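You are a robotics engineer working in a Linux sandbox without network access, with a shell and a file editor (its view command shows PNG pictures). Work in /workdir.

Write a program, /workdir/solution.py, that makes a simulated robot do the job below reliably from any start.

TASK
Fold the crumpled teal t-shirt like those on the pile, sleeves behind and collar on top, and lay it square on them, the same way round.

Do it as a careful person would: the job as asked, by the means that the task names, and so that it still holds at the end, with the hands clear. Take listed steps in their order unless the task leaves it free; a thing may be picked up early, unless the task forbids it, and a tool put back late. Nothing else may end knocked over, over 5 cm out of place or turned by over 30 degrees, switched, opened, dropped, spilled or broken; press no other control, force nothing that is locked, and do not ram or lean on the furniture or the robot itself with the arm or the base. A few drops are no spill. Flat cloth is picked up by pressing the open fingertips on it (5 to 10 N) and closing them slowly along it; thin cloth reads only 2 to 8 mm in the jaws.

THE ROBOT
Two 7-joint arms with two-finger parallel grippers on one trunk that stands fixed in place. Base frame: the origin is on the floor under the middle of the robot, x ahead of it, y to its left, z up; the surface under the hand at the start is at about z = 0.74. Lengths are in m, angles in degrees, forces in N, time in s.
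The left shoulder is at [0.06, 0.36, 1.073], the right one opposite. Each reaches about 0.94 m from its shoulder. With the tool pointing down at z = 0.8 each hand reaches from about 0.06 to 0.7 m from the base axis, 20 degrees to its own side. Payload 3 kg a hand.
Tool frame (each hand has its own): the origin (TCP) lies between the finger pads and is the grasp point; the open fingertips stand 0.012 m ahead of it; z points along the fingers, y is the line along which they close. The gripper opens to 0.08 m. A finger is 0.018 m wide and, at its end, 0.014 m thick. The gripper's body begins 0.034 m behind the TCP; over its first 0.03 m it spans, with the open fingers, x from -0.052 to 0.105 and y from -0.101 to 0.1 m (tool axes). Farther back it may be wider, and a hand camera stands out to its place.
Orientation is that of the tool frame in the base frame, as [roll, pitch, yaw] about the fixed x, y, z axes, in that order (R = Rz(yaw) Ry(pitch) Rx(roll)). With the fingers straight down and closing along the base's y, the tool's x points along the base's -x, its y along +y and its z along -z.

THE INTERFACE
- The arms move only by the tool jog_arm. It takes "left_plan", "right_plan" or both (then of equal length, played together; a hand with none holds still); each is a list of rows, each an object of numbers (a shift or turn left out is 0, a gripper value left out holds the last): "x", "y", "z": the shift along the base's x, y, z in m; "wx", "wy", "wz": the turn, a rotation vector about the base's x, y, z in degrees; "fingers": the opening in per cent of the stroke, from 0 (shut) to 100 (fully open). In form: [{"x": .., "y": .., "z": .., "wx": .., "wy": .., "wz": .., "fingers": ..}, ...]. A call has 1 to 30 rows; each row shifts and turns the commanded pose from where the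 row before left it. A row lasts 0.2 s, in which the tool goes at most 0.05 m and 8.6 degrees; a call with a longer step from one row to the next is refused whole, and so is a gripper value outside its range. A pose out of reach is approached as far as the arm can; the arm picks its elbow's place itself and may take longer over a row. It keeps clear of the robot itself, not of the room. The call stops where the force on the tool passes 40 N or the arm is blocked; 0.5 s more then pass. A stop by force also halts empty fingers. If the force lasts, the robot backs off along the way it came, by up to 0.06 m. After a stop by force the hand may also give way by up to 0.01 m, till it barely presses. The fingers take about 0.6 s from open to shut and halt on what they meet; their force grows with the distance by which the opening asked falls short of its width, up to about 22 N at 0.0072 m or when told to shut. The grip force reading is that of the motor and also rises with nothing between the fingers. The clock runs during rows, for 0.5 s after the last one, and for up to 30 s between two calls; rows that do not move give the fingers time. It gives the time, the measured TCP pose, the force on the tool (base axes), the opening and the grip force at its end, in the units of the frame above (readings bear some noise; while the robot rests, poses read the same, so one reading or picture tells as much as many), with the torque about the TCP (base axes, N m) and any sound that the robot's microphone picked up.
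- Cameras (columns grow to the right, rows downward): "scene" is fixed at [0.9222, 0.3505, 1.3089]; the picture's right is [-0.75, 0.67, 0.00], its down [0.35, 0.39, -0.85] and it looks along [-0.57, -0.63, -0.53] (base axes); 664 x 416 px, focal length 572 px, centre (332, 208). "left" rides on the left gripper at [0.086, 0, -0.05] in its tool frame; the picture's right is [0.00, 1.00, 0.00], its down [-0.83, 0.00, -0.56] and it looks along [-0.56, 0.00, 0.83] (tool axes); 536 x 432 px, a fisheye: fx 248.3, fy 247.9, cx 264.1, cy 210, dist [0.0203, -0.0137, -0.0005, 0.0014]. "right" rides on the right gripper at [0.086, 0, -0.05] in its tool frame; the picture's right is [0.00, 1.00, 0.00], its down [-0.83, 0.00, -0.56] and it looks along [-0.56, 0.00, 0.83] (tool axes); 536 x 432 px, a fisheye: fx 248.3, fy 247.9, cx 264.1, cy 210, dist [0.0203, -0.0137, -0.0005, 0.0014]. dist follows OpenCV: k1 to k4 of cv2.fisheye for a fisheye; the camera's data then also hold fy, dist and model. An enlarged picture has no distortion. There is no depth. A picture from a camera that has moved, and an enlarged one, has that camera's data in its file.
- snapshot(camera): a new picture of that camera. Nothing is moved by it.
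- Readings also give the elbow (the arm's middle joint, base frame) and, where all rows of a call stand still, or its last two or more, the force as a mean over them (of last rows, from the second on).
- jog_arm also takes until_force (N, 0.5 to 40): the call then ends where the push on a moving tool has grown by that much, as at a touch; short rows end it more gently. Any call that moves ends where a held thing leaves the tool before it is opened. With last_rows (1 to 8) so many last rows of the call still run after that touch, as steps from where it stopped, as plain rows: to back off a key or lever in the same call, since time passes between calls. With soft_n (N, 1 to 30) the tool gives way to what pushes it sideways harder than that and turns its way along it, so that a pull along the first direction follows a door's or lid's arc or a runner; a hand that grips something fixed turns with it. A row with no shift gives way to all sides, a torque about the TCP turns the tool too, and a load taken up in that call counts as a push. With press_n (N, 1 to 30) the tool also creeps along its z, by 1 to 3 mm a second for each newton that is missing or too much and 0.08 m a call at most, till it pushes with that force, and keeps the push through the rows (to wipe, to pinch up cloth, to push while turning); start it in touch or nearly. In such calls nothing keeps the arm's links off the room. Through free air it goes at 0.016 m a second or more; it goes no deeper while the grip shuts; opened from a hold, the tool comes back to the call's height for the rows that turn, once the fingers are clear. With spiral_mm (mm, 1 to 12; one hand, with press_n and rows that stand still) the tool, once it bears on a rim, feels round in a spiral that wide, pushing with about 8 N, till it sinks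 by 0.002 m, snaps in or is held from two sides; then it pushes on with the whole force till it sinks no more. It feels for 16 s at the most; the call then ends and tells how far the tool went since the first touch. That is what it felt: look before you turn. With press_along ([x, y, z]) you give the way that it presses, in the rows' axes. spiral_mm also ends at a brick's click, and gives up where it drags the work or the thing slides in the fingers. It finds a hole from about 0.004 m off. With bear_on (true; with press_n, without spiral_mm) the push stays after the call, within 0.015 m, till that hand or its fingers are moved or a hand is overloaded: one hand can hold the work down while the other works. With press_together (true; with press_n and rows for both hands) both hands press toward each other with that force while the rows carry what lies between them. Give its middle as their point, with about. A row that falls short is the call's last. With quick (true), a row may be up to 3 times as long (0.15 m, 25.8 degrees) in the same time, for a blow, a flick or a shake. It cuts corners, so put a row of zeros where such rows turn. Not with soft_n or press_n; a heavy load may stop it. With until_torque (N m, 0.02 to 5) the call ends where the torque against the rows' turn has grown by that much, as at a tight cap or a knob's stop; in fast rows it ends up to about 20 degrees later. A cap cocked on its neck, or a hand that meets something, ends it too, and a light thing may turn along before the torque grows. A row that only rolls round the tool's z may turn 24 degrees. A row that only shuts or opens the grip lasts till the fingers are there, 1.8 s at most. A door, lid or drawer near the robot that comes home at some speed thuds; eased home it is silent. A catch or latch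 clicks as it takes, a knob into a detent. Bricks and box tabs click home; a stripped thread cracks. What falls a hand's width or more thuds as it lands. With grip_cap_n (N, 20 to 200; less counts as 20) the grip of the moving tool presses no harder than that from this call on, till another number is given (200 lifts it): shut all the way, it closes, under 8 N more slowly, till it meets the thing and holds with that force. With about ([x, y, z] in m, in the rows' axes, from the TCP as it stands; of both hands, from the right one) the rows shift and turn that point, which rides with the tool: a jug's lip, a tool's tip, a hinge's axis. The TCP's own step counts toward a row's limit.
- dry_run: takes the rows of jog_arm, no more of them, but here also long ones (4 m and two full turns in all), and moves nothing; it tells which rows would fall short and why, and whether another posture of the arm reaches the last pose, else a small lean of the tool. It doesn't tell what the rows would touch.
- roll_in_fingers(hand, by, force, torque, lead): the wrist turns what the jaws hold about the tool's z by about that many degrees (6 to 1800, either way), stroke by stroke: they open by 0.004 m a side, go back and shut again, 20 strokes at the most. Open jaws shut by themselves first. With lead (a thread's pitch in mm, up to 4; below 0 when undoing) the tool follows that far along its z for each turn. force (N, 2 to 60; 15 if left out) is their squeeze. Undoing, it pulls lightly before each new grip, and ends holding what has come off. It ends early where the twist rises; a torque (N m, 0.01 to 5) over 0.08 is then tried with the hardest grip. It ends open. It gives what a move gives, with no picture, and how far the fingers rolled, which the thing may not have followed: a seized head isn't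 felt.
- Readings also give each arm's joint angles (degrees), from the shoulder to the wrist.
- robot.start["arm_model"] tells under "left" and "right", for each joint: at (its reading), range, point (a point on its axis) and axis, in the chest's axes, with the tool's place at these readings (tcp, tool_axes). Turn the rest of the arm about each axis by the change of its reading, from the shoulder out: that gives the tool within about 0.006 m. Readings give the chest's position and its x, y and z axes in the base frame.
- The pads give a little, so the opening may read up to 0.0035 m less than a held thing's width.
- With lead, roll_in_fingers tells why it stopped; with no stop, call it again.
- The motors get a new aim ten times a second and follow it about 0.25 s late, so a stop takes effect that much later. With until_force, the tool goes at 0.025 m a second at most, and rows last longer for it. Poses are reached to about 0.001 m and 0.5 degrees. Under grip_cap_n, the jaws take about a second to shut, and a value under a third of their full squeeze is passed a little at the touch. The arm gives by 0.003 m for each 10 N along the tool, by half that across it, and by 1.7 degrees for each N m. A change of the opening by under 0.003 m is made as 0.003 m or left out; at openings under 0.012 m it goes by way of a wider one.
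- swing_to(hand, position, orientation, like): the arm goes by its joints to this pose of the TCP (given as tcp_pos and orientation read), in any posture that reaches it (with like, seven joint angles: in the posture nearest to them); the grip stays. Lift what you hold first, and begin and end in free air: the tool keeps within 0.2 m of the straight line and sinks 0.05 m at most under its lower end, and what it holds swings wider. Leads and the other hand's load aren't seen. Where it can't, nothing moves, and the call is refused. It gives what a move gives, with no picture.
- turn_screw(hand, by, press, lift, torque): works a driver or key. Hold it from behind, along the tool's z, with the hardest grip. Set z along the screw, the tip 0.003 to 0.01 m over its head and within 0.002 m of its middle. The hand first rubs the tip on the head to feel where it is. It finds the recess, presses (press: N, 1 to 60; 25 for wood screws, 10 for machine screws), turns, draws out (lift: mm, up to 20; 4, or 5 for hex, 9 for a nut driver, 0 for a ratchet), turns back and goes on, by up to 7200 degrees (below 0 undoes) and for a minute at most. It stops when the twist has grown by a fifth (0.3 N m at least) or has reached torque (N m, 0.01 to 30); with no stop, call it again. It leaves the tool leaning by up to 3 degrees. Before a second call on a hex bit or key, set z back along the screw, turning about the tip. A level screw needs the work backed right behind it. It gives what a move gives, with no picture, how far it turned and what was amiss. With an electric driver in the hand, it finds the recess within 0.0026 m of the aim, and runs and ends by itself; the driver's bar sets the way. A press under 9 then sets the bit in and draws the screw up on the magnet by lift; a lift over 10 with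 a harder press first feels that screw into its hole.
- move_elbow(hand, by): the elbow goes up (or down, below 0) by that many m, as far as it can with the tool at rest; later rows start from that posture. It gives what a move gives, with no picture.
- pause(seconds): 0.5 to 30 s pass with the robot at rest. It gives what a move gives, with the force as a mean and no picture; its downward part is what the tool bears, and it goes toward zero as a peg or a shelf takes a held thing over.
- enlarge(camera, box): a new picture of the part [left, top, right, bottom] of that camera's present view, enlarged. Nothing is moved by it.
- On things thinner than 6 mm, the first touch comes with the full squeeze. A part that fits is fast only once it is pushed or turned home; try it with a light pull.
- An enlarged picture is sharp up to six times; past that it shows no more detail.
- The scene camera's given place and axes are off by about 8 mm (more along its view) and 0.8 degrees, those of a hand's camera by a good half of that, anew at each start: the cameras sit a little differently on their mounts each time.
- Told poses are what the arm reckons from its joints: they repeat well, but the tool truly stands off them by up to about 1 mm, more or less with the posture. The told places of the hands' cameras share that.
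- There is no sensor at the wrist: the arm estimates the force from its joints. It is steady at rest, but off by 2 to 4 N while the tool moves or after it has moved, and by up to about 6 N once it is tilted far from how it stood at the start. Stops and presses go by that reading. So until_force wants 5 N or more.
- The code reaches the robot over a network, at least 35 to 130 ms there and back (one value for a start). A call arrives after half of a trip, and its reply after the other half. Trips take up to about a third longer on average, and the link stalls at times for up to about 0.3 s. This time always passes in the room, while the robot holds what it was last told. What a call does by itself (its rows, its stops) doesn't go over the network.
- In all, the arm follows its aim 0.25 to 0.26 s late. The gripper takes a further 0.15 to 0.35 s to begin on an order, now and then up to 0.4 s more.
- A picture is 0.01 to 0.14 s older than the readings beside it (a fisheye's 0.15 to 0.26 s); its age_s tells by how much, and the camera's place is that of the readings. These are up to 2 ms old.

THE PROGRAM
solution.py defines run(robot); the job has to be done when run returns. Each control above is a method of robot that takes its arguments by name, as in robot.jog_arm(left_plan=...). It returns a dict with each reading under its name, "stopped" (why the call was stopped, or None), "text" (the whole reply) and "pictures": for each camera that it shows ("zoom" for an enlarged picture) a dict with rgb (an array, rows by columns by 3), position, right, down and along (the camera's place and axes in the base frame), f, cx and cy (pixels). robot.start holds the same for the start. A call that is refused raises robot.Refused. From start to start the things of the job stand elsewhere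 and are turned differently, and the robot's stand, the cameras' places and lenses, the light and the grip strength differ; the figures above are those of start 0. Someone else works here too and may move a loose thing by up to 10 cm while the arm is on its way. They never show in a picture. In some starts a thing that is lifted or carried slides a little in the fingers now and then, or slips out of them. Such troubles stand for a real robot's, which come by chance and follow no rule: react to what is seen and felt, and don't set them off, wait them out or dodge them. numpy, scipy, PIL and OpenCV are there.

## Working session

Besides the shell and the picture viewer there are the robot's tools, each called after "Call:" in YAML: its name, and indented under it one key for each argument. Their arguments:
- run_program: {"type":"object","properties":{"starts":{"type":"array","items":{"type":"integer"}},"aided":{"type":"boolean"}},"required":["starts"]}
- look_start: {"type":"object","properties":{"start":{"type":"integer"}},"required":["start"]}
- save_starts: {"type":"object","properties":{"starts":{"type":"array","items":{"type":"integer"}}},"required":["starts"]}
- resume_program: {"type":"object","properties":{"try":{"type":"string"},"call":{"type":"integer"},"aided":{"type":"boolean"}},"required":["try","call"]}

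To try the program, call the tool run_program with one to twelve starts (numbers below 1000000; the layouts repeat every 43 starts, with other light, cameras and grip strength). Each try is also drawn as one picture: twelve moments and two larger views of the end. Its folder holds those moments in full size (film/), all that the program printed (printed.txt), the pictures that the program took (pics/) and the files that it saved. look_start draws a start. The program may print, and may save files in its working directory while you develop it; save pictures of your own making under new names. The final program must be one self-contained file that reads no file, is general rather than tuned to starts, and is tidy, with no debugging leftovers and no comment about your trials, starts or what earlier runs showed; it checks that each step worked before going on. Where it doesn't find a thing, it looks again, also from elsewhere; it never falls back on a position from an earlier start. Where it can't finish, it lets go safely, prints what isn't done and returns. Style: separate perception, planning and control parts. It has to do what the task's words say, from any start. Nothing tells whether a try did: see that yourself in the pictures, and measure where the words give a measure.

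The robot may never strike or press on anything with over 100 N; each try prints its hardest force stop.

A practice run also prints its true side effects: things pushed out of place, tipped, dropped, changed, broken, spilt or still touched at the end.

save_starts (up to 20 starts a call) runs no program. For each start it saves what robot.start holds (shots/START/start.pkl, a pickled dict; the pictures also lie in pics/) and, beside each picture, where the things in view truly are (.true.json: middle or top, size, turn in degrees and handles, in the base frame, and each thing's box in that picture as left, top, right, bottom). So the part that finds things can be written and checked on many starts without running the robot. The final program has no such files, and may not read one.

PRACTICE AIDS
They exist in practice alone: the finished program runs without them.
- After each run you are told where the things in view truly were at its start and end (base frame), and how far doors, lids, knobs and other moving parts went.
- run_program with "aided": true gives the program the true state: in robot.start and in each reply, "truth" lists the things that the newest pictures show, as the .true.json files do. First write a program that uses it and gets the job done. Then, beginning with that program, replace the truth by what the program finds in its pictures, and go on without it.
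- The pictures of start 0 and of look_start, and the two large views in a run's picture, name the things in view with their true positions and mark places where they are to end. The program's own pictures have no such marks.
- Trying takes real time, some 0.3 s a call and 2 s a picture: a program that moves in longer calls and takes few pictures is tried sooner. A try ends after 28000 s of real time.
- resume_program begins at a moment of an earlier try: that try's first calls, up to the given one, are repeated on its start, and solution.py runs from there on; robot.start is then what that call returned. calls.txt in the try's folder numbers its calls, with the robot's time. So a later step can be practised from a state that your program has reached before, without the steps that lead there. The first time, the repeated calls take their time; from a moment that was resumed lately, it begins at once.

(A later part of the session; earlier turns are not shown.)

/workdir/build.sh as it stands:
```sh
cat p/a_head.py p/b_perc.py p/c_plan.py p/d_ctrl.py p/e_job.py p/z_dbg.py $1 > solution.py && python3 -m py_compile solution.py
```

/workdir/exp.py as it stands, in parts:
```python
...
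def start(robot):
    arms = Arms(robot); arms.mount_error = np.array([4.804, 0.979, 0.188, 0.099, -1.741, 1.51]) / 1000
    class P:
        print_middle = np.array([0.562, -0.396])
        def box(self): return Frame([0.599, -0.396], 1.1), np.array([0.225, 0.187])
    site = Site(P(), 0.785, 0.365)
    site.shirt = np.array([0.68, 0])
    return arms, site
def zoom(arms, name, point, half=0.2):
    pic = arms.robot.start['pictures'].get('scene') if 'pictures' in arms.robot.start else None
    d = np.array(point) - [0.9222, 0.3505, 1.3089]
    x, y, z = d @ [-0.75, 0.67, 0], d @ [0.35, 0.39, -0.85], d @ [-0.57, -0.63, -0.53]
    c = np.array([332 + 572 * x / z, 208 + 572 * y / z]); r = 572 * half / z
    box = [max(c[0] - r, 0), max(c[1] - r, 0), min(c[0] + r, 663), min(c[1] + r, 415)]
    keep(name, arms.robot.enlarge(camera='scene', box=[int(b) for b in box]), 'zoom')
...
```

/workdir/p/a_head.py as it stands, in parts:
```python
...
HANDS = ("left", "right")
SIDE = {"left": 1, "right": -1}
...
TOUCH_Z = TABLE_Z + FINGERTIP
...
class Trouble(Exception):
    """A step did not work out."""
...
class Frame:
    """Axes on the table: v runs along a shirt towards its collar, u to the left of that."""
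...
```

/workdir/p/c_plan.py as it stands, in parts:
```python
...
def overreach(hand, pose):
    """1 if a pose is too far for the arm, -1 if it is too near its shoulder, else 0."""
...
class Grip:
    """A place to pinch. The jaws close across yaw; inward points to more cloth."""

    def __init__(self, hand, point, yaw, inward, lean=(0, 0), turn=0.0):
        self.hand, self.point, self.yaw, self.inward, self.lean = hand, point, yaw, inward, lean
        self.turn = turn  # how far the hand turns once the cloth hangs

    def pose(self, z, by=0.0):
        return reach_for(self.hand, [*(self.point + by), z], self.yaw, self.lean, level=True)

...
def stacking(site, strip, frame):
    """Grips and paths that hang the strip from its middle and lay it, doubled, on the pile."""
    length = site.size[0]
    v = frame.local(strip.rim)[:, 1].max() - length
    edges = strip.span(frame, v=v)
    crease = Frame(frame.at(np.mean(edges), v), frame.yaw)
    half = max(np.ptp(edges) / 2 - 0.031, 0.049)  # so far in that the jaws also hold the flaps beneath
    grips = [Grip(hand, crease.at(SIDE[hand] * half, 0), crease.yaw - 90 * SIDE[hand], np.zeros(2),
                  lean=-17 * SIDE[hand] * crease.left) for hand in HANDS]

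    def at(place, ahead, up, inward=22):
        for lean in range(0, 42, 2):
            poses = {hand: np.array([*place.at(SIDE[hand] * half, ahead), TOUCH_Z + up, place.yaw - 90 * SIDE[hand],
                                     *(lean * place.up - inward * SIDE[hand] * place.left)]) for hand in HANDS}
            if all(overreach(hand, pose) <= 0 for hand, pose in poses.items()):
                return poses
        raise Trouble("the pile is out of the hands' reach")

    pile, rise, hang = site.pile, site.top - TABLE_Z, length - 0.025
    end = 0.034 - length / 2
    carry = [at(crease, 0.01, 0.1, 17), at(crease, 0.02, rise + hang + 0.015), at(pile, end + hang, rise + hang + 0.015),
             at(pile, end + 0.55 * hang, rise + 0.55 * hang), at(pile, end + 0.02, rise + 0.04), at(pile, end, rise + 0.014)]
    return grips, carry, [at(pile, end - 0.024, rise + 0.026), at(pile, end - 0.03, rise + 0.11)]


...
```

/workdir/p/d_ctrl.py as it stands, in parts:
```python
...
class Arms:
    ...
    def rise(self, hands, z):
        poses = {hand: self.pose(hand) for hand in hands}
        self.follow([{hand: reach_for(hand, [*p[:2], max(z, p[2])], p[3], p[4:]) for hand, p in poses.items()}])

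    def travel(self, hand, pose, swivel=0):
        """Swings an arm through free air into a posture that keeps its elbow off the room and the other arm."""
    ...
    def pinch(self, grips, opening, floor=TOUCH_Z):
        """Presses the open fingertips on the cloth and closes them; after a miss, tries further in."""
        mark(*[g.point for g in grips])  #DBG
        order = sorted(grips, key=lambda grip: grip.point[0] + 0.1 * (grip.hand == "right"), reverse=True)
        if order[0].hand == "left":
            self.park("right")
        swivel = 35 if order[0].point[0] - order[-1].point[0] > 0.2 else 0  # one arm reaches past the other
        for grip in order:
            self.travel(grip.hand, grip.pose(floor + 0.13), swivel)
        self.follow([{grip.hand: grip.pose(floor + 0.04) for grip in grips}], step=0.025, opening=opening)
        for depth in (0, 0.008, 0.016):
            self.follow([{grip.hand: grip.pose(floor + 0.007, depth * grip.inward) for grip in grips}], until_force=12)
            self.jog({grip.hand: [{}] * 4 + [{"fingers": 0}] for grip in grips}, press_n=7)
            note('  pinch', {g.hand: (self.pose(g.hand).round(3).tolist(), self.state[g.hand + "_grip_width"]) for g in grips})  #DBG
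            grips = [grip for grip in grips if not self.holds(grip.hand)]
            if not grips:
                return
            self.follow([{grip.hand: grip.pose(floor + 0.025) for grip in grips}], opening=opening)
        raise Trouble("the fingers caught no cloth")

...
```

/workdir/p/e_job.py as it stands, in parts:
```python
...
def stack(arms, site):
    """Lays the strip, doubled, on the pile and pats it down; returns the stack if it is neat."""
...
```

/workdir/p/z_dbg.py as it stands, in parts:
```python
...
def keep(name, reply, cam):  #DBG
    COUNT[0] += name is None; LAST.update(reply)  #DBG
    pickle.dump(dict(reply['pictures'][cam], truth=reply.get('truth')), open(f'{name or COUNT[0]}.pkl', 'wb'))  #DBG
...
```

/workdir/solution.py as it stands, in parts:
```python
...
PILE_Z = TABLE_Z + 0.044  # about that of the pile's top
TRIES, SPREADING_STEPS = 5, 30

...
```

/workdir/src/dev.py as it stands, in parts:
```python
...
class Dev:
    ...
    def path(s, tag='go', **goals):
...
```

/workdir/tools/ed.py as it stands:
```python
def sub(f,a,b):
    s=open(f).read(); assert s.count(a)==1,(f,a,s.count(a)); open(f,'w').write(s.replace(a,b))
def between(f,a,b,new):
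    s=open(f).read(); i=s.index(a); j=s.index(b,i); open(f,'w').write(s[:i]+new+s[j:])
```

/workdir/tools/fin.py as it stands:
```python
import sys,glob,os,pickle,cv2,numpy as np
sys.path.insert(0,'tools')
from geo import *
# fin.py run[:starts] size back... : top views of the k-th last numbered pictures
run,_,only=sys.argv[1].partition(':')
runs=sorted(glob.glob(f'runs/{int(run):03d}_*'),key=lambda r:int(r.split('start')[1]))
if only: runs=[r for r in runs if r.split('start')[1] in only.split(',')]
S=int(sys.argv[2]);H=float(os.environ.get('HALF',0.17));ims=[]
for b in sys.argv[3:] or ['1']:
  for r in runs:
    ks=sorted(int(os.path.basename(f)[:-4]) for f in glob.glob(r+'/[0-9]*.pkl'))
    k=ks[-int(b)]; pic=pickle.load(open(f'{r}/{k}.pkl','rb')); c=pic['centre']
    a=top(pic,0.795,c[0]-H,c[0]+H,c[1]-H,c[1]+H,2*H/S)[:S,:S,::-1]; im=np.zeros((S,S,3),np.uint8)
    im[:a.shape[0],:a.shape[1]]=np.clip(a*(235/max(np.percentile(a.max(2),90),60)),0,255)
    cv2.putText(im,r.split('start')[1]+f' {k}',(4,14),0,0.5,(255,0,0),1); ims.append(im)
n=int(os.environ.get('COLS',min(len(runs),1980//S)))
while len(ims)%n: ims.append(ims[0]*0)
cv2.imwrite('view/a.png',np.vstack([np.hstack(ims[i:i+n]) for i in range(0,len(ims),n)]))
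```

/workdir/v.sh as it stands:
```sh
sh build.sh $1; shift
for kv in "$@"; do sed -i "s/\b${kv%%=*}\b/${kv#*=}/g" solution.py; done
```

View /workdir/view/a.png

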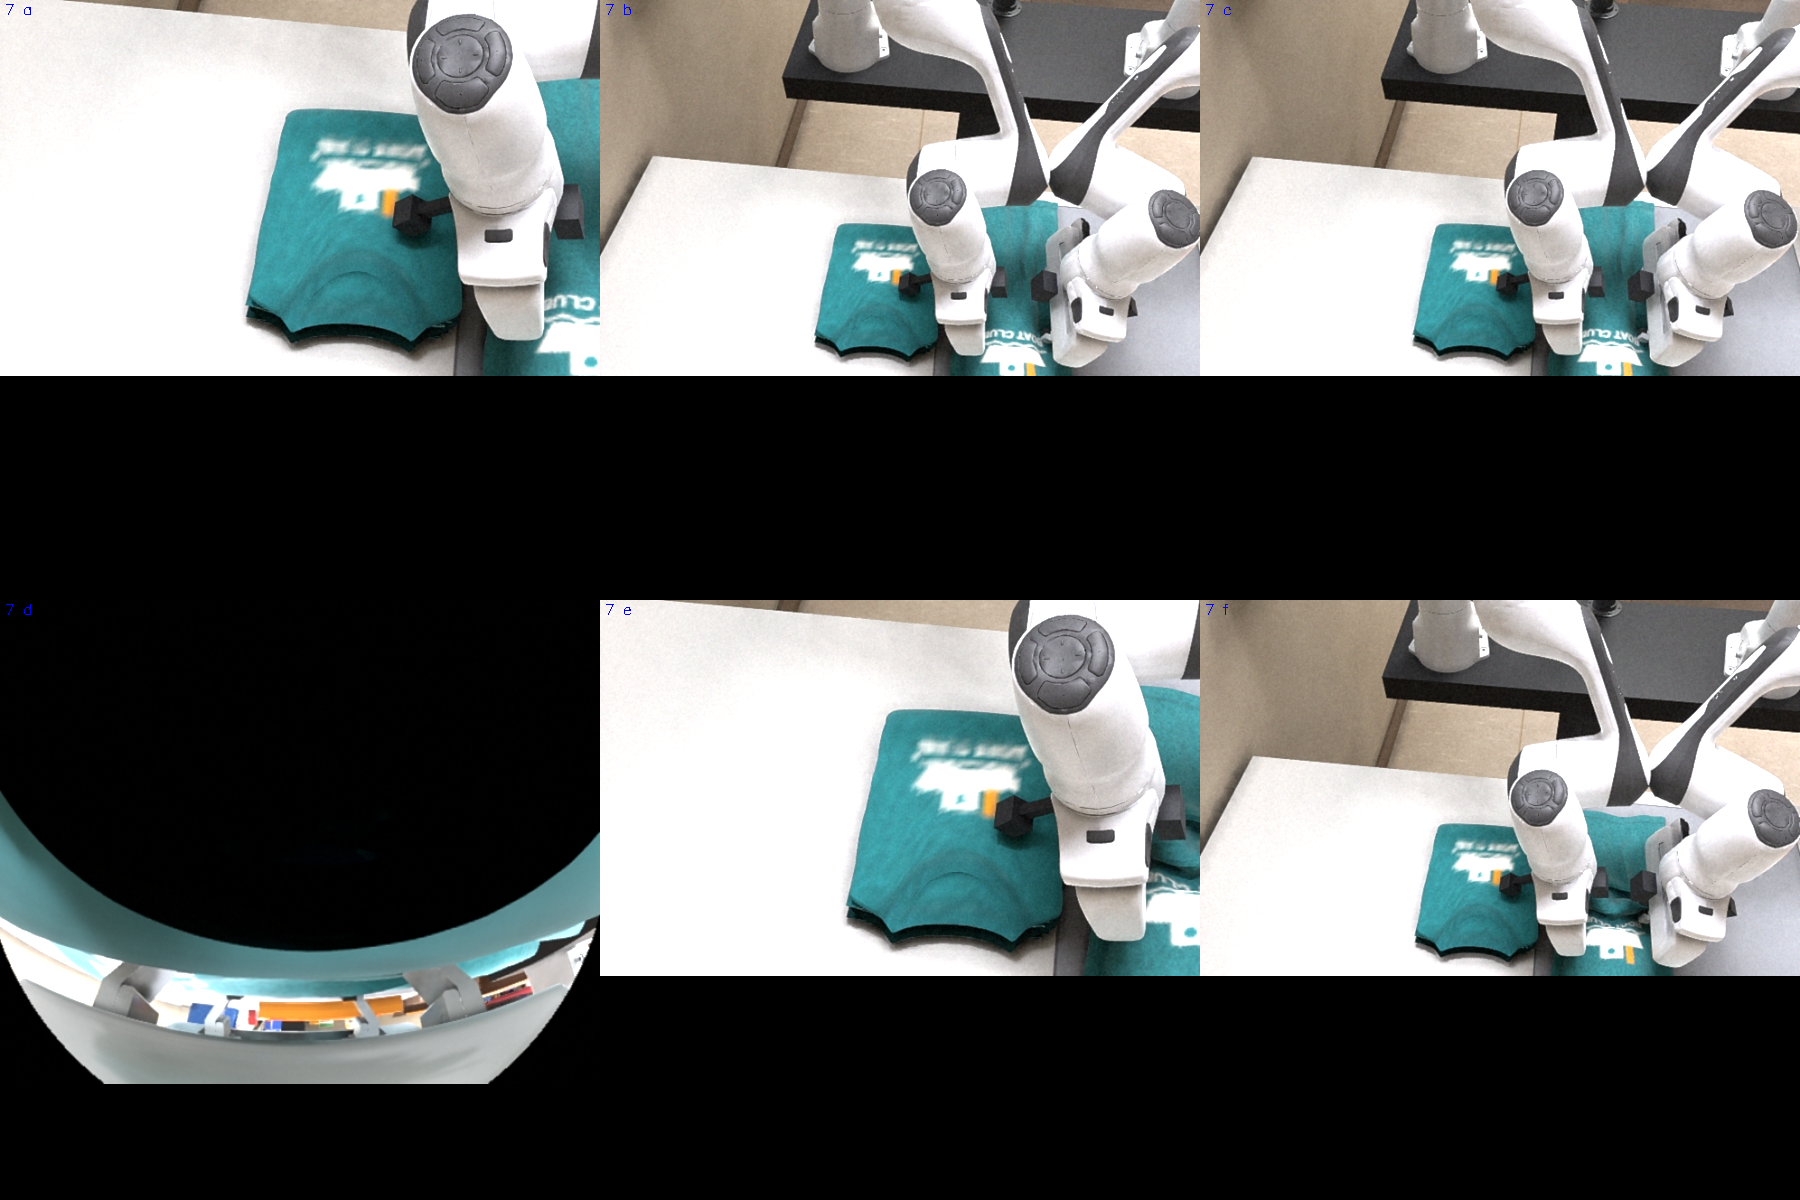

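```bash
cd /workdir; grep "cal " runs/068_start7/notes.txt; python3 - <<'E'
import sys; sys.path.insert(0,'tools')
from ed import *
sub('p/c_plan.py','''lean=(0, 0), turn=0.0):''','''lean=(0, 0), turn=0.0, swivel=0):''')
sub('p/c_plan.py','''        self.turn = turn  # how far the hand turns once the cloth hangs
''','''        self.turn = turn  # how far the hand turns once the cloth hangs
        self.swivel = swivel  # how far the elbow is to stand out
''')
between('p/c_plan.py','''    grips = [Grip(hand, crease.at''','''    pile, rise, hang''','''    # Leaning hands and a wide left elbow keep the arms apart; the right hand's camera has to clear the pile.
    inward, swivel = {"left": 20, "right": 10}, {"left": 40, "right": 10}
    grips = [Grip(hand, crease.at(SIDE[hand] * half, 0), crease.yaw - 90 * SIDE[hand], np.zeros(2),
                  lean=-inward[hand] * SIDE[hand] * crease.left, swivel=swivel[hand]) for hand in HANDS]

    def at(place, ahead, up):
        for lean in range(0, 42, 2):
            poses = {hand: np.array([*place.at(SIDE[hand] * half, ahead), TOUCH_Z + up, place.yaw - 90 * SIDE[hand],
                                     *(lean * place.up - 22 * SIDE[hand] * place.left)]) for hand in HANDS}
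            if all(overreach(hand, pose) <= 0 for hand, pose in poses.items()):
                return poses
        raise Trouble("the pile is out of the hands' reach")

''')
sub('p/c_plan.py','at(crease, 0.01, 0.1, 17)','at(crease, 0.01, 0.1)')
sub('p/d_ctrl.py','''        swivel = 35 if order[0].point[0] - order[-1].point[0] > 0.2 else 0  # one arm reaches past the other
        for grip in order:
            self.travel(grip.hand, grip.pose(floor + 0.13), swivel)''','''        one_past_other = order[0].point[0] - order[-1].point[0] > 0.2
        for grip in order:
            self.travel(grip.hand, grip.pose(floor + 0.13), 35 if one_past_other else grip.swivel)''')
E
cat > exp_p.py <<'E'
def main(robot):
    arms, site = start(robot); site.top = 0.783; site.pile = site.home = Frame([0.649, -0.204], 2.337); site.size = np.array([0.225, 0.186])
    arms.mount_error = np.array(MOUNT) / 1000
    arms.rise(HANDS, 0.9)
    _pinch = arms.pinch
    def pinch(*a, **k):
        _pinch(*a, **k); zoom(arms, 'b', [0.62, 0, 1.0], 0.22); keep('d', arms.robot.snapshot(camera='right'), 'right')
    arms.pinch = pinch
    stack(arms, site)
E
cat exp_h.py exp_p.py > exp.py; sh v.sh exp.py "MOUNT=$(grep 'cal ' runs/068_start7/notes.txt | grep -o '4 \[[^]]*\]' | cut -c3-)"
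```

```text
[5] cal 4 [6.845, 2.319, -6.267, -3.511, -6.929, -5.485] 0.783 0.361 pile [0.648, -0.496] 1.591 [0.224, 0.185, 0.002, -0.036] edges [0.413, 0.411, 0.411, 0.415, 0.413, 0.411]
```

Call:
resume_program:
  try: "runs/068_start7"
  call: 129
  aided: true

```text
start 7: the program ran to its end; ended at 375 s after 23 calls; force stops 0; side effects: ts pile was pushed out of place; picture: runs/070_start7/film.png
truly, at the start (base frame, m): teal t-shirt middle [0.699, -0.203, 0.766], its own corners (two of the hem, then the upper outer ends) [[0.688, -0.318, 0.742], [0.609, -0.163, 0.747], [0.673, -0.17, 0.741], [0.712, -0.248, 0.741]], the middle of its top edge [0.685, -0.134, 0.751], 22% lying open; folded teal t-shirt middle [0.65, -0.497, 0.771], turned -89.0 degrees; folded teal t-shirt middle [0.66, -0.493, 0.75], turned -91.0 degrees
truly, at the end (base frame, m): teal t-shirt middle [0.643, -0.204, 0.796], its own corners (two of the hem, then the upper outer ends) [[0.719, -0.148, 0.783], [0.704, -0.23, 0.785], [0.669, -0.219, 0.794], [0.697, -0.163, 0.793]], the middle of its top edge [0.766, -0.211, 0.783], 28% lying open; folded teal t-shirt middle [0.651, -0.205, 0.771], turned -88.0 degrees; folded teal t-shirt middle [0.662, -0.206, 0.75], turned -89.0 degrees; shaft oiler middle [0.505, 0.688, 0.781], turned -97.0 degrees
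```

```bash
cd /workdir; cat runs/070_start7/notes.txt | sed 's/, /,/g; s/  */ /g' | cut -c1-300; tail -16 runs/070_start7/log.txt | head -11 | sed 's/, /,/g; s/wall=[0-9]*//; s/stop=None//; s/\b0\.\([0-9]\)/.\1/g' | cut -c1-260; COLS=3 HALF=0.17 NOT=1 python3 tools/m.py 70 500 b d ^2
```

```text
[1] pinch {'left': ([0.659,0.054,0.76,-89.665,0.309,-19.999],0.0068),'right': ([0.66,-0.052,0.756,90.017,-0.201,9.6],0.0058)}
[2] truth [[0.081,-0.104],[-0.084,-0.106],[-0.098,0.098],[0.087,0.107]] own [[0.055,0.07],[-0.027,0.052],[-0.015,0.018],[0.04,0.047]] neck [-0.01,0.115] 0.818 est [0.001,-0.002]
[2] stacked [-0.098,0.09,-0.113,0.125] [-0.005,0.015] 0.895
t=323.6  {}  l:[.36,.42,1.1,-45.1,-.071,-.071] w=.0698 g=.1 E=[-.11,.32,1.35] q3=.9 r:[.597,.008,1.113,174.865,20.002,-1.99] w=.0799 g=.1 E=[.16,-.28,1.37] q3=3.0 
t=326.0  swing right [17.0,33.0,10.0,102.0,6.0,41.0,-69.0] [16.0,33.0,11.0,102.0,5.0,41.0,-69.0]  l:[.36,.42,1.1,-45.1,-.071,-.071] w=.0698 g=.0 E=[-.11,.32,1.35] q3=.9 r:[.659,-.053,.884,90.091,.083,10.2] w=.0799 g=.0 E=[.29,-.28,1.29] q3=10.7 
t=329.3  swing left [-12.0,39.0,39.0,106.0,-8.0,35.0,-64.0] [-12.0,39.0,39.0,106.0,-8.0,35.0,-64.0]  l:[.658,.054,.884,-89.635,-.065,-19.901] w=.0698 g=.1 E=[.31,.36,1.28] q3=39.2 r:[.659,-.053,.884,90.191,.065,10.1] w=.0799 g=.0 E=[.29,-.28,1.29] q3=10.7 
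t=330.7  {}  l:[.659,.055,.795,-89.747,.376,-19.999] w=.0698 g=.1 E=[.35,.35,1.23] q3=33.7 r:[.659,-.052,.794,90.291,.048,10.1] w=.0698 g=.1 E=[.32,-.27,1.25] q3=10.4 
t=332.6  {'until_force': 12}  l:[.658,.055,.761,-89.635,-.064,-20.001] w=.0698 g=.0 E=[.36,.35,1.21] q3=32.0 r:[.659,-.054,.761,90.217,-.235,9.699] w=.0698 g=.0 E=[.33,-.26,1.23] q3=10.0 
t=339.0  {'press_n': 7}  l:[.659,.054,.76,-89.665,.309,-19.999] w=.0068 g=9.3 E=[.36,.35,1.21] q3=31.7 r:[.66,-.052,.756,90.017,-.201,9.6] w=.0058 g=5.6 E=[.33,-.26,1.22] q3=9.8 
t=346.1  {}  l:[.605,-.15,.847,-87.777,.469,-21.898] w=.0065 g=8.8 E=[.33,.25,1.22] q3=33.9 r:[.609,-.259,.847,92.4,-.925,22.081] w=.0058 g=4.7 E=[.26,-.39,1.33] q3=23.1 
t=347.3  {}  l:[.567,-.153,.808,-87.739,.674,-21.89] w=.0068 g=9.5 E=[.33,.25,1.21] q3=33.0 r:[.571,-.261,.807,92.48,-.862,22.083] w=.0058 g=5.6 E=[.27,-.39,1.32] q3=25.1 
t=348.5  {}  l:[.567,-.152,.808,-87.739,.674,-21.89] w=.0356 g=.1 E=[.33,.25,1.21] q3=32.9 r:[.571,-.261,.807,92.5,-.964,22.079] w=.0356 g=.0 E=[.27,-.39,1.32] q3=25.1 
t=349.7  {}  l:[.539,-.154,.905,-87.7,.883,-21.982] w=.0356 g=.0 E=[.3,.27,1.28] q3=39.0 r:[.543,-.263,.906,92.281,-.78,21.986] w=.0356 g=.1 E=[.18,-.36,1.38] q3=28.8 
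t=352.9  swing left [-11.0,-47.0,-.0,155.0,-.0,72.0,-56.0] [-10.0,-46.0,-1.0,155.0,-1.0,71.0,-56.0]  l:[.36,.42,1.1,-45.0,.071,.071] w=.0356 g=.1 E=[-.11,.33,1.35] q3=-.7 r:[.543,-.262,.906,92.5,-.964,22.079] w=.0356 g=.0 E=[.18,-.36,1.38] q3=28.8 
```

View /workdir/view/a.png

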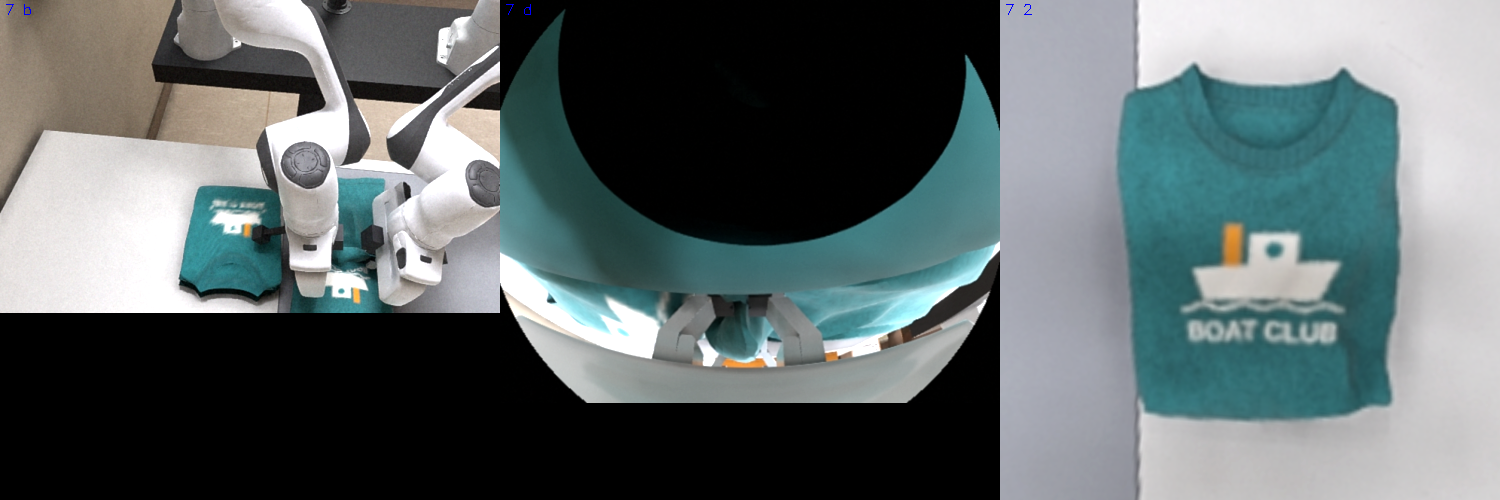

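```bash
cd /workdir; python3 - <<'E'
import sys; sys.path.insert(0,'tools')
from ed import *
sub('p/c_plan.py','{"left": 20, "right": 10}, {"left": 40, "right": 10}','{"left": 21, "right": 6}, {"left": 40, "right": 20}')
E
sh build.sh; sed -i 's/^TRIES, SPREADING_STEPS = 5, 30/TRIES, SPREADING_STEPS = 3, 24/' solution.py
```

```text
(no output)
```

Call:
run_program:
  starts: [101,103,104,110,114,115,117,118,119,121,123,125]
  aided: true

```text
start 101: the program ran to its end; ended at 359 s after 148 calls; force stops 0; side effects: none; picture: runs/071_start101/film.png
truly, at the start (base frame, m): teal t-shirt middle [0.59, -0.147, 0.766], its own corners (two of the hem, then the upper outer ends) [[0.565, -0.259, 0.742], [0.506, -0.095, 0.747], [0.57, -0.111, 0.741], [0.598, -0.193, 0.741]], the middle of its top edge [0.586, -0.077, 0.751], 22% lying open; folded teal t-shirt middle [0.6, -0.447, 0.771], turned -89.0 degrees; folded teal t-shirt middle [0.61, -0.443, 0.75], turned -91.0 degrees
truly, at the end (base frame, m): teal t-shirt middle [0.584, -0.447, 0.797], its own corners (two of the hem, then the upper outer ends) [[0.643, -0.378, 0.784], [0.63, -0.514, 0.783], [0.646, -0.473, 0.784], [0.633, -0.457, 0.786]], the middle of its top edge [0.702, -0.444, 0.783], 28% lying open; folded teal t-shirt middle [0.598, -0.444, 0.771], turned -92.0 degrees
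The shirt lies folded on the pile.

start 103: the program ran to its end; ended at 361 s after 148 calls; force stops 0; side effects: none; picture: runs/071_start103/film.png
truly, at the start (base frame, m): teal t-shirt middle [0.733, -0.164, 0.766], its own corners (two of the hem, then the upper outer ends) [[0.686, -0.269, 0.742], [0.661, -0.097, 0.747], [0.719, -0.124, 0.741], [0.731, -0.21, 0.741]], the middle of its top edge [0.742, -0.094, 0.751], 22% lying open; folded teal t-shirt middle [0.65, -0.447, 0.771], turned -89.0 degrees; folded teal t-shirt middle [0.66, -0.443, 0.75], turned -91.0 degrees
truly, at the end (base frame, m): teal t-shirt middle [0.641, -0.445, 0.796], its own corners (two of the hem, then the upper outer ends) [[0.714, -0.38, 0.786], [0.703, -0.478, 0.793], [0.682, -0.452, 0.793], [0.699, -0.406, 0.797]], the middle of its top edge [0.753, -0.452, 0.783], 27% lying open
The shirt lies folded on the pile.

start 104: the program ran to its end; ended at 368 s after 148 calls; force stops 0; side effects: none; picture: runs/071_start104/film.png
truly, at the start (base frame, m): teal t-shirt middle [0.656, -0.128, 0.766], its own corners (two of the hem, then the upper outer ends) [[0.61, -0.233, 0.742], [0.584, -0.061, 0.747], [0.643, -0.088, 0.741], [0.655, -0.174, 0.741]], the middle of its top edge [0.666, -0.058, 0.751], 22% lying open; folded teal t-shirt middle [0.65, -0.447, 0.771], turned -89.0 degrees; folded teal t-shirt middle [0.66, -0.443, 0.75], turned -91.0 degrees
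truly, at the end (base frame, m): teal t-shirt middle [0.635, -0.439, 0.797], its own corners (two of the hem, then the upper outer ends) [[0.725, -0.394, 0.783], [0.688, -0.476, 0.786], [0.682, -0.456, 0.785], [0.685, -0.418, 0.793]], the middle of its top edge [0.754, -0.451, 0.783], 27% lying open
The shirt lies folded on the pile.

start 110: the program ran to its end; ended at 385 s after 156 calls; force stops 0; side effects: none; picture: runs/071_start110/film.png
truly, at the start (base frame, m): teal t-shirt middle [0.549, -0.08, 0.766], its own corners (two of the hem, then the upper outer ends) [[0.469, -0.162, 0.742], [0.505, 0.009, 0.747], [0.551, -0.037, 0.741], [0.532, -0.122, 0.741]], the middle of its top edge [0.583, -0.017, 0.751], 22% lying open; folded teal t-shirt middle [0.5, -0.397, 0.771], turned -89.0 degrees; folded teal t-shirt middle [0.51, -0.393, 0.75], turned -91.0 degrees
truly, at the end (base frame, m): teal t-shirt middle [0.488, -0.389, 0.797], its own corners (two of the hem, then the upper outer ends) [[0.543, -0.335, 0.786], [0.549, -0.414, 0.785], [0.546, -0.392, 0.783], [0.546, -0.357, 0.785]], the middle of its top edge [0.607, -0.392, 0.783], 27% lying open; folded teal t-shirt middle [0.497, -0.392, 0.771], turned -91.0 degrees; folded teal t-shirt middle [0.506, -0.397, 0.75], turned -93.0 degrees
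The shirt lies folded on the pile.

start 114: the program ran to its end; ended at 370 s after 151 calls; force stops 0; side effects: none; picture: runs/071_start114/film.png
truly, at the start (base frame, m): teal t-shirt middle [0.65, -0.15, 0.766], its own corners (two of the hem, then the upper outer ends) [[0.623, -0.262, 0.742], [0.567, -0.097, 0.747], [0.63, -0.113, 0.741], [0.657, -0.196, 0.741]], the middle of its top edge [0.647, -0.08, 0.751], 22% lying open; folded teal t-shirt middle [0.65, -0.447, 0.771], turned -89.0 degrees; folded teal t-shirt middle [0.66, -0.443, 0.75], turned -91.0 degrees
truly, at the end (base frame, m): teal t-shirt middle [0.642, -0.435, 0.797], its own corners (two of the hem, then the upper outer ends) [[0.722, -0.383, 0.786], [0.7, -0.479, 0.789], [0.693, -0.448, 0.789], [0.688, -0.413, 0.796]], the middle of its top edge [0.757, -0.439, 0.783], 28% lying open
The shirt lies folded on the pile.

start 115: the program ran to its end; ended at 390 s after 148 calls; force stops 0; side effects: none; picture: runs/071_start115/film.png
truly, at the start (base frame, m): teal t-shirt middle [0.633, -0.179, 0.766], its own corners (two of the hem, then the upper outer ends) [[0.627, -0.294, 0.742], [0.542, -0.142, 0.747], [0.606, -0.146, 0.741], [0.648, -0.223, 0.741]], the middle of its top edge [0.617, -0.11, 0.751], 22% lying open; folded teal t-shirt middle [0.55, -0.497, 0.771], turned -89.0 degrees; folded teal t-shirt middle [0.56, -0.493, 0.75], turned -91.0 degrees
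truly, at the end (base frame, m): teal t-shirt middle [0.53, -0.488, 0.797], its own corners (two of the hem, then the upper outer ends) [[0.606, -0.43, 0.783], [0.575, -0.528, 0.789], [0.592, -0.506, 0.783], [0.58, -0.491, 0.783]], the middle of its top edge [0.657, -0.497, 0.783], 28% lying open; folded teal t-shirt middle [0.549, -0.494, 0.771], turned -92.0 degrees; shaft oiler middle [0.405, 0.688, 0.781], turned -97.0 degrees; grease pot middle [0.473, 0.688, 0.763], turned -83.0 degrees; folded teal t-shirt middle [0.556, -0.499, 0.75], turned -93.0 degrees
The shirt lies folded on the pile.

start 117: the program ran to its end; ended at 681 s after 274 calls; force stops 1, the hardest at 40 N; side effects: none; picture: runs/071_start117/film.png
truly, at the start (base frame, m): teal t-shirt middle [0.662, -0.181, 0.766], its own corners (two of the hem, then the upper outer ends) [[0.593, -0.273, 0.742], [0.607, -0.099, 0.747], [0.658, -0.139, 0.741], [0.65, -0.225, 0.741]], the middle of its top edge [0.687, -0.115, 0.751], 22% lying open; folded teal t-shirt middle [0.6, -0.497, 0.771], turned -89.0 degrees; folded teal t-shirt middle [0.61, -0.493, 0.75], turned -91.0 degrees
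truly, at the end (base frame, m): teal t-shirt middle [0.592, -0.488, 0.797], its own corners (two of the hem, then the upper outer ends) [[0.649, -0.411, 0.784], [0.649, -0.526, 0.783], [0.651, -0.517, 0.784], [0.643, -0.487, 0.788]], the middle of its top edge [0.706, -0.48, 0.784], 27% lying open; shaft oiler middle [0.455, 0.688, 0.781], turned -97.0 degrees
Spreading the shirt anew: stopped in row 3 (left hand): the force on the tool passed its limit at 40 N (the readings are from after the stop); the commanded pose is now the measured one.
The shirt lies folded on the pile.

start 118: the program ran to its end; ended at 369 s after 148 calls; force stops 0; side effects: none; picture: runs/071_start118/film.png
truly, at the start (base frame, m): teal t-shirt middle [0.5, -0.166, 0.766], its own corners (two of the hem, then the upper outer ends) [[0.433, -0.259, 0.742], [0.444, -0.085, 0.747], [0.496, -0.124, 0.741], [0.489, -0.21, 0.741]], the middle of its top edge [0.524, -0.099, 0.751], 22% lying open; folded teal t-shirt middle [0.5, -0.497, 0.771], turned -89.0 degrees; folded teal t-shirt middle [0.51, -0.493, 0.75], turned -91.0 degrees
truly, at the end (base frame, m): teal t-shirt middle [0.484, -0.494, 0.798], its own corners (two of the hem, then the upper outer ends) [[0.556, -0.443, 0.783], [0.526, -0.534, 0.788], [0.532, -0.51, 0.787], [0.522, -0.476, 0.797]], the middle of its top edge [0.604, -0.503, 0.783], 28% lying open; folded teal t-shirt middle [0.496, -0.494, 0.771], turned -93.0 degrees; shaft oiler middle [0.355, 0.688, 0.781], turned -97.0 degrees; folded teal t-shirt middle [0.504, -0.499, 0.75], turned -94.0 degrees; grease pot middle [0.423, 0.688, 0.763], turned -83.0 degrees; cell tester middle [0.491, 0.688, 0.772], turned -76.0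 degrees
The shirt lies folded on the pile.

start 119: the program ran to its end; ended at 370 s after 148 calls; force stops 0; side effects: none; picture: runs/071_start119/film.png
truly, at the start (base frame, m): teal t-shirt middle [0.516, -0.119, 0.766], its own corners (two of the hem, then the upper outer ends) [[0.495, -0.232, 0.742], [0.43, -0.07, 0.747], [0.494, -0.083, 0.741], [0.525, -0.164, 0.741]], the middle of its top edge [0.509, -0.049, 0.751], 22% lying open; folded teal t-shirt middle [0.5, -0.447, 0.771], turned -89.0 degrees; folded teal t-shirt middle [0.51, -0.443, 0.75], turned -91.0 degrees
truly, at the end (base frame, m): teal t-shirt middle [0.487, -0.434, 0.796], its own corners (two of the hem, then the upper outer ends) [[0.545, -0.368, 0.789], [0.563, -0.481, 0.787], [0.524, -0.452, 0.79], [0.544, -0.395, 0.788]], the middle of its top edge [0.605, -0.434, 0.783], 28% lying open; folded teal t-shirt middle [0.498, -0.44, 0.771], turned -91.0 degrees; folded teal t-shirt middle [0.506, -0.446, 0.75], turned -93.0 degrees
The shirt lies folded on the pile.

start 121: the program ran to its end; ended at 375 s after 151 calls; force stops 0; side effects: none; picture: runs/071_start121/film.png
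truly, at the start (base frame, m): teal t-shirt middle [0.428, -0.154, 0.766], its own corners (two of the hem, then the upper outer ends) [[0.339, -0.227, 0.742], [0.394, -0.061, 0.747], [0.434, -0.112, 0.741], [0.406, -0.195, 0.741]], the middle of its top edge [0.468, -0.096, 0.751], 22% lying open; folded teal t-shirt middle [0.45, -0.447, 0.771], turned -89.0 degrees; folded teal t-shirt middle [0.46, -0.443, 0.75], turned -91.0 degrees
truly, at the end (base frame, m): teal t-shirt middle [0.435, -0.447, 0.798], its own corners (two of the hem, then the upper outer ends) [[0.517, -0.418, 0.783], [0.477, -0.475, 0.783], [0.478, -0.46, 0.787], [0.509, -0.421, 0.788]], the middle of its top edge [0.557, -0.456, 0.783], 26% lying open; folded teal t-shirt middle [0.45, -0.444, 0.771], turned -92.0 degrees; folded teal t-shirt middle [0.457, -0.449, 0.75], turned -93.0 degrees
The shirt lies folded on the pile.

start 123: the program ran to its end; ended at 1820 s after 741 calls; force stops 0; side effects: none; picture: runs/071_start123/film.png
truly, at the start (base frame, m): teal t-shirt middle [0.481, -0.111, 0.766], its own corners (two of the hem, then the upper outer ends) [[0.445, -0.22, 0.742], [0.403, -0.051, 0.747], [0.465, -0.073, 0.741], [0.484, -0.157, 0.741]], the middle of its top edge [0.484, -0.04, 0.751], 22% lying open; folded teal t-shirt middle [0.5, -0.397, 0.771], turned -89.0 degrees; folded teal t-shirt middle [0.51, -0.393, 0.75], turned -91.0 degrees
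truly, at the end (base frame, m): teal t-shirt middle [0.469, -0.387, 0.796], its own corners (two of the hem, then the upper outer ends) [[0.548, -0.363, 0.793], [0.517, -0.436, 0.784], [0.523, -0.404, 0.791], [0.538, -0.353, 0.797]], the middle of its top edge [0.588, -0.392, 0.783], 28% lying open; folded teal t-shirt middle [0.478, -0.388, 0.771], turned -92.0 degrees; folded teal t-shirt middle [0.489, -0.392, 0.75], turned -93.0 degrees
This go failed: the shirt does not lie square on the pile.
This go failed: the shirt does not lie square on the pile.
Spreading the shirt anew: stopped in row 11 (right hand): the held thing left the tool; the commanded pose is now the measured one.
Letting go: stopped in row 1 (right hand): the held thing left the tool; the commanded pose is now the measured one.
The shirt lies folded on the pile.

start 125: the program ran to its end; ended at 371 s after 149 calls; force stops 0; side effects: none; picture: runs/071_start125/film.png
truly, at the start (base frame, m): teal t-shirt middle [0.542, -0.148, 0.766], its own corners (two of the hem, then the upper outer ends) [[0.483, -0.246, 0.742], [0.478, -0.072, 0.747], [0.533, -0.106, 0.741], [0.535, -0.193, 0.741]], the middle of its top edge [0.559, -0.079, 0.751], 22% lying open; folded teal t-shirt middle [0.55, -0.447, 0.771], turned -89.0 degrees; folded teal t-shirt middle [0.56, -0.443, 0.75], turned -91.0 degrees
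truly, at the end (base frame, m): teal t-shirt middle [0.541, -0.437, 0.796], its own corners (two of the hem, then the upper outer ends) [[0.636, -0.394, 0.786], [0.614, -0.478, 0.787], [0.59, -0.452, 0.798], [0.59, -0.42, 0.791]], the middle of its top edge [0.655, -0.439, 0.783], 29% lying open; folded teal t-shirt middle [0.548, -0.441, 0.771], turned -92.0 degrees; folded teal t-shirt middle [0.556, -0.446, 0.75], turned -93.0 degrees
The shirt lies folded on the pile.
```

```bash
cd /workdir && ls && wc -l p/*.py && grep leant runs/071*/log.txt | head; COLS=6 python3 tools/fin.py 71 320 1
```

```text
__pycache__
build.sh
exp.py
exp0.py
exp_b.py
exp_b2.py
exp_b3.py
exp_c0.py
exp_c1.py
exp_c2.py
exp_c3.py
exp_c4.py
exp_c5.py
exp_d.py
exp_e1.py
exp_e2.py
exp_e3.py
exp_e4.py
exp_full.py
exp_h.py
exp_p.py
exp_r.py
exp_t.py
p
p_old
p_old2
p_old3
p_old4
p_old5
pics
runs
shots
solution.py
src
start0
tools
v.sh
view
   61 p/a_head.py
  210 p/b_perc.py
  320 p/c_plan.py
  125 p/d_ctrl.py
  280 p/e_job.py
   30 p/z_dbg.py
 1026 total
```

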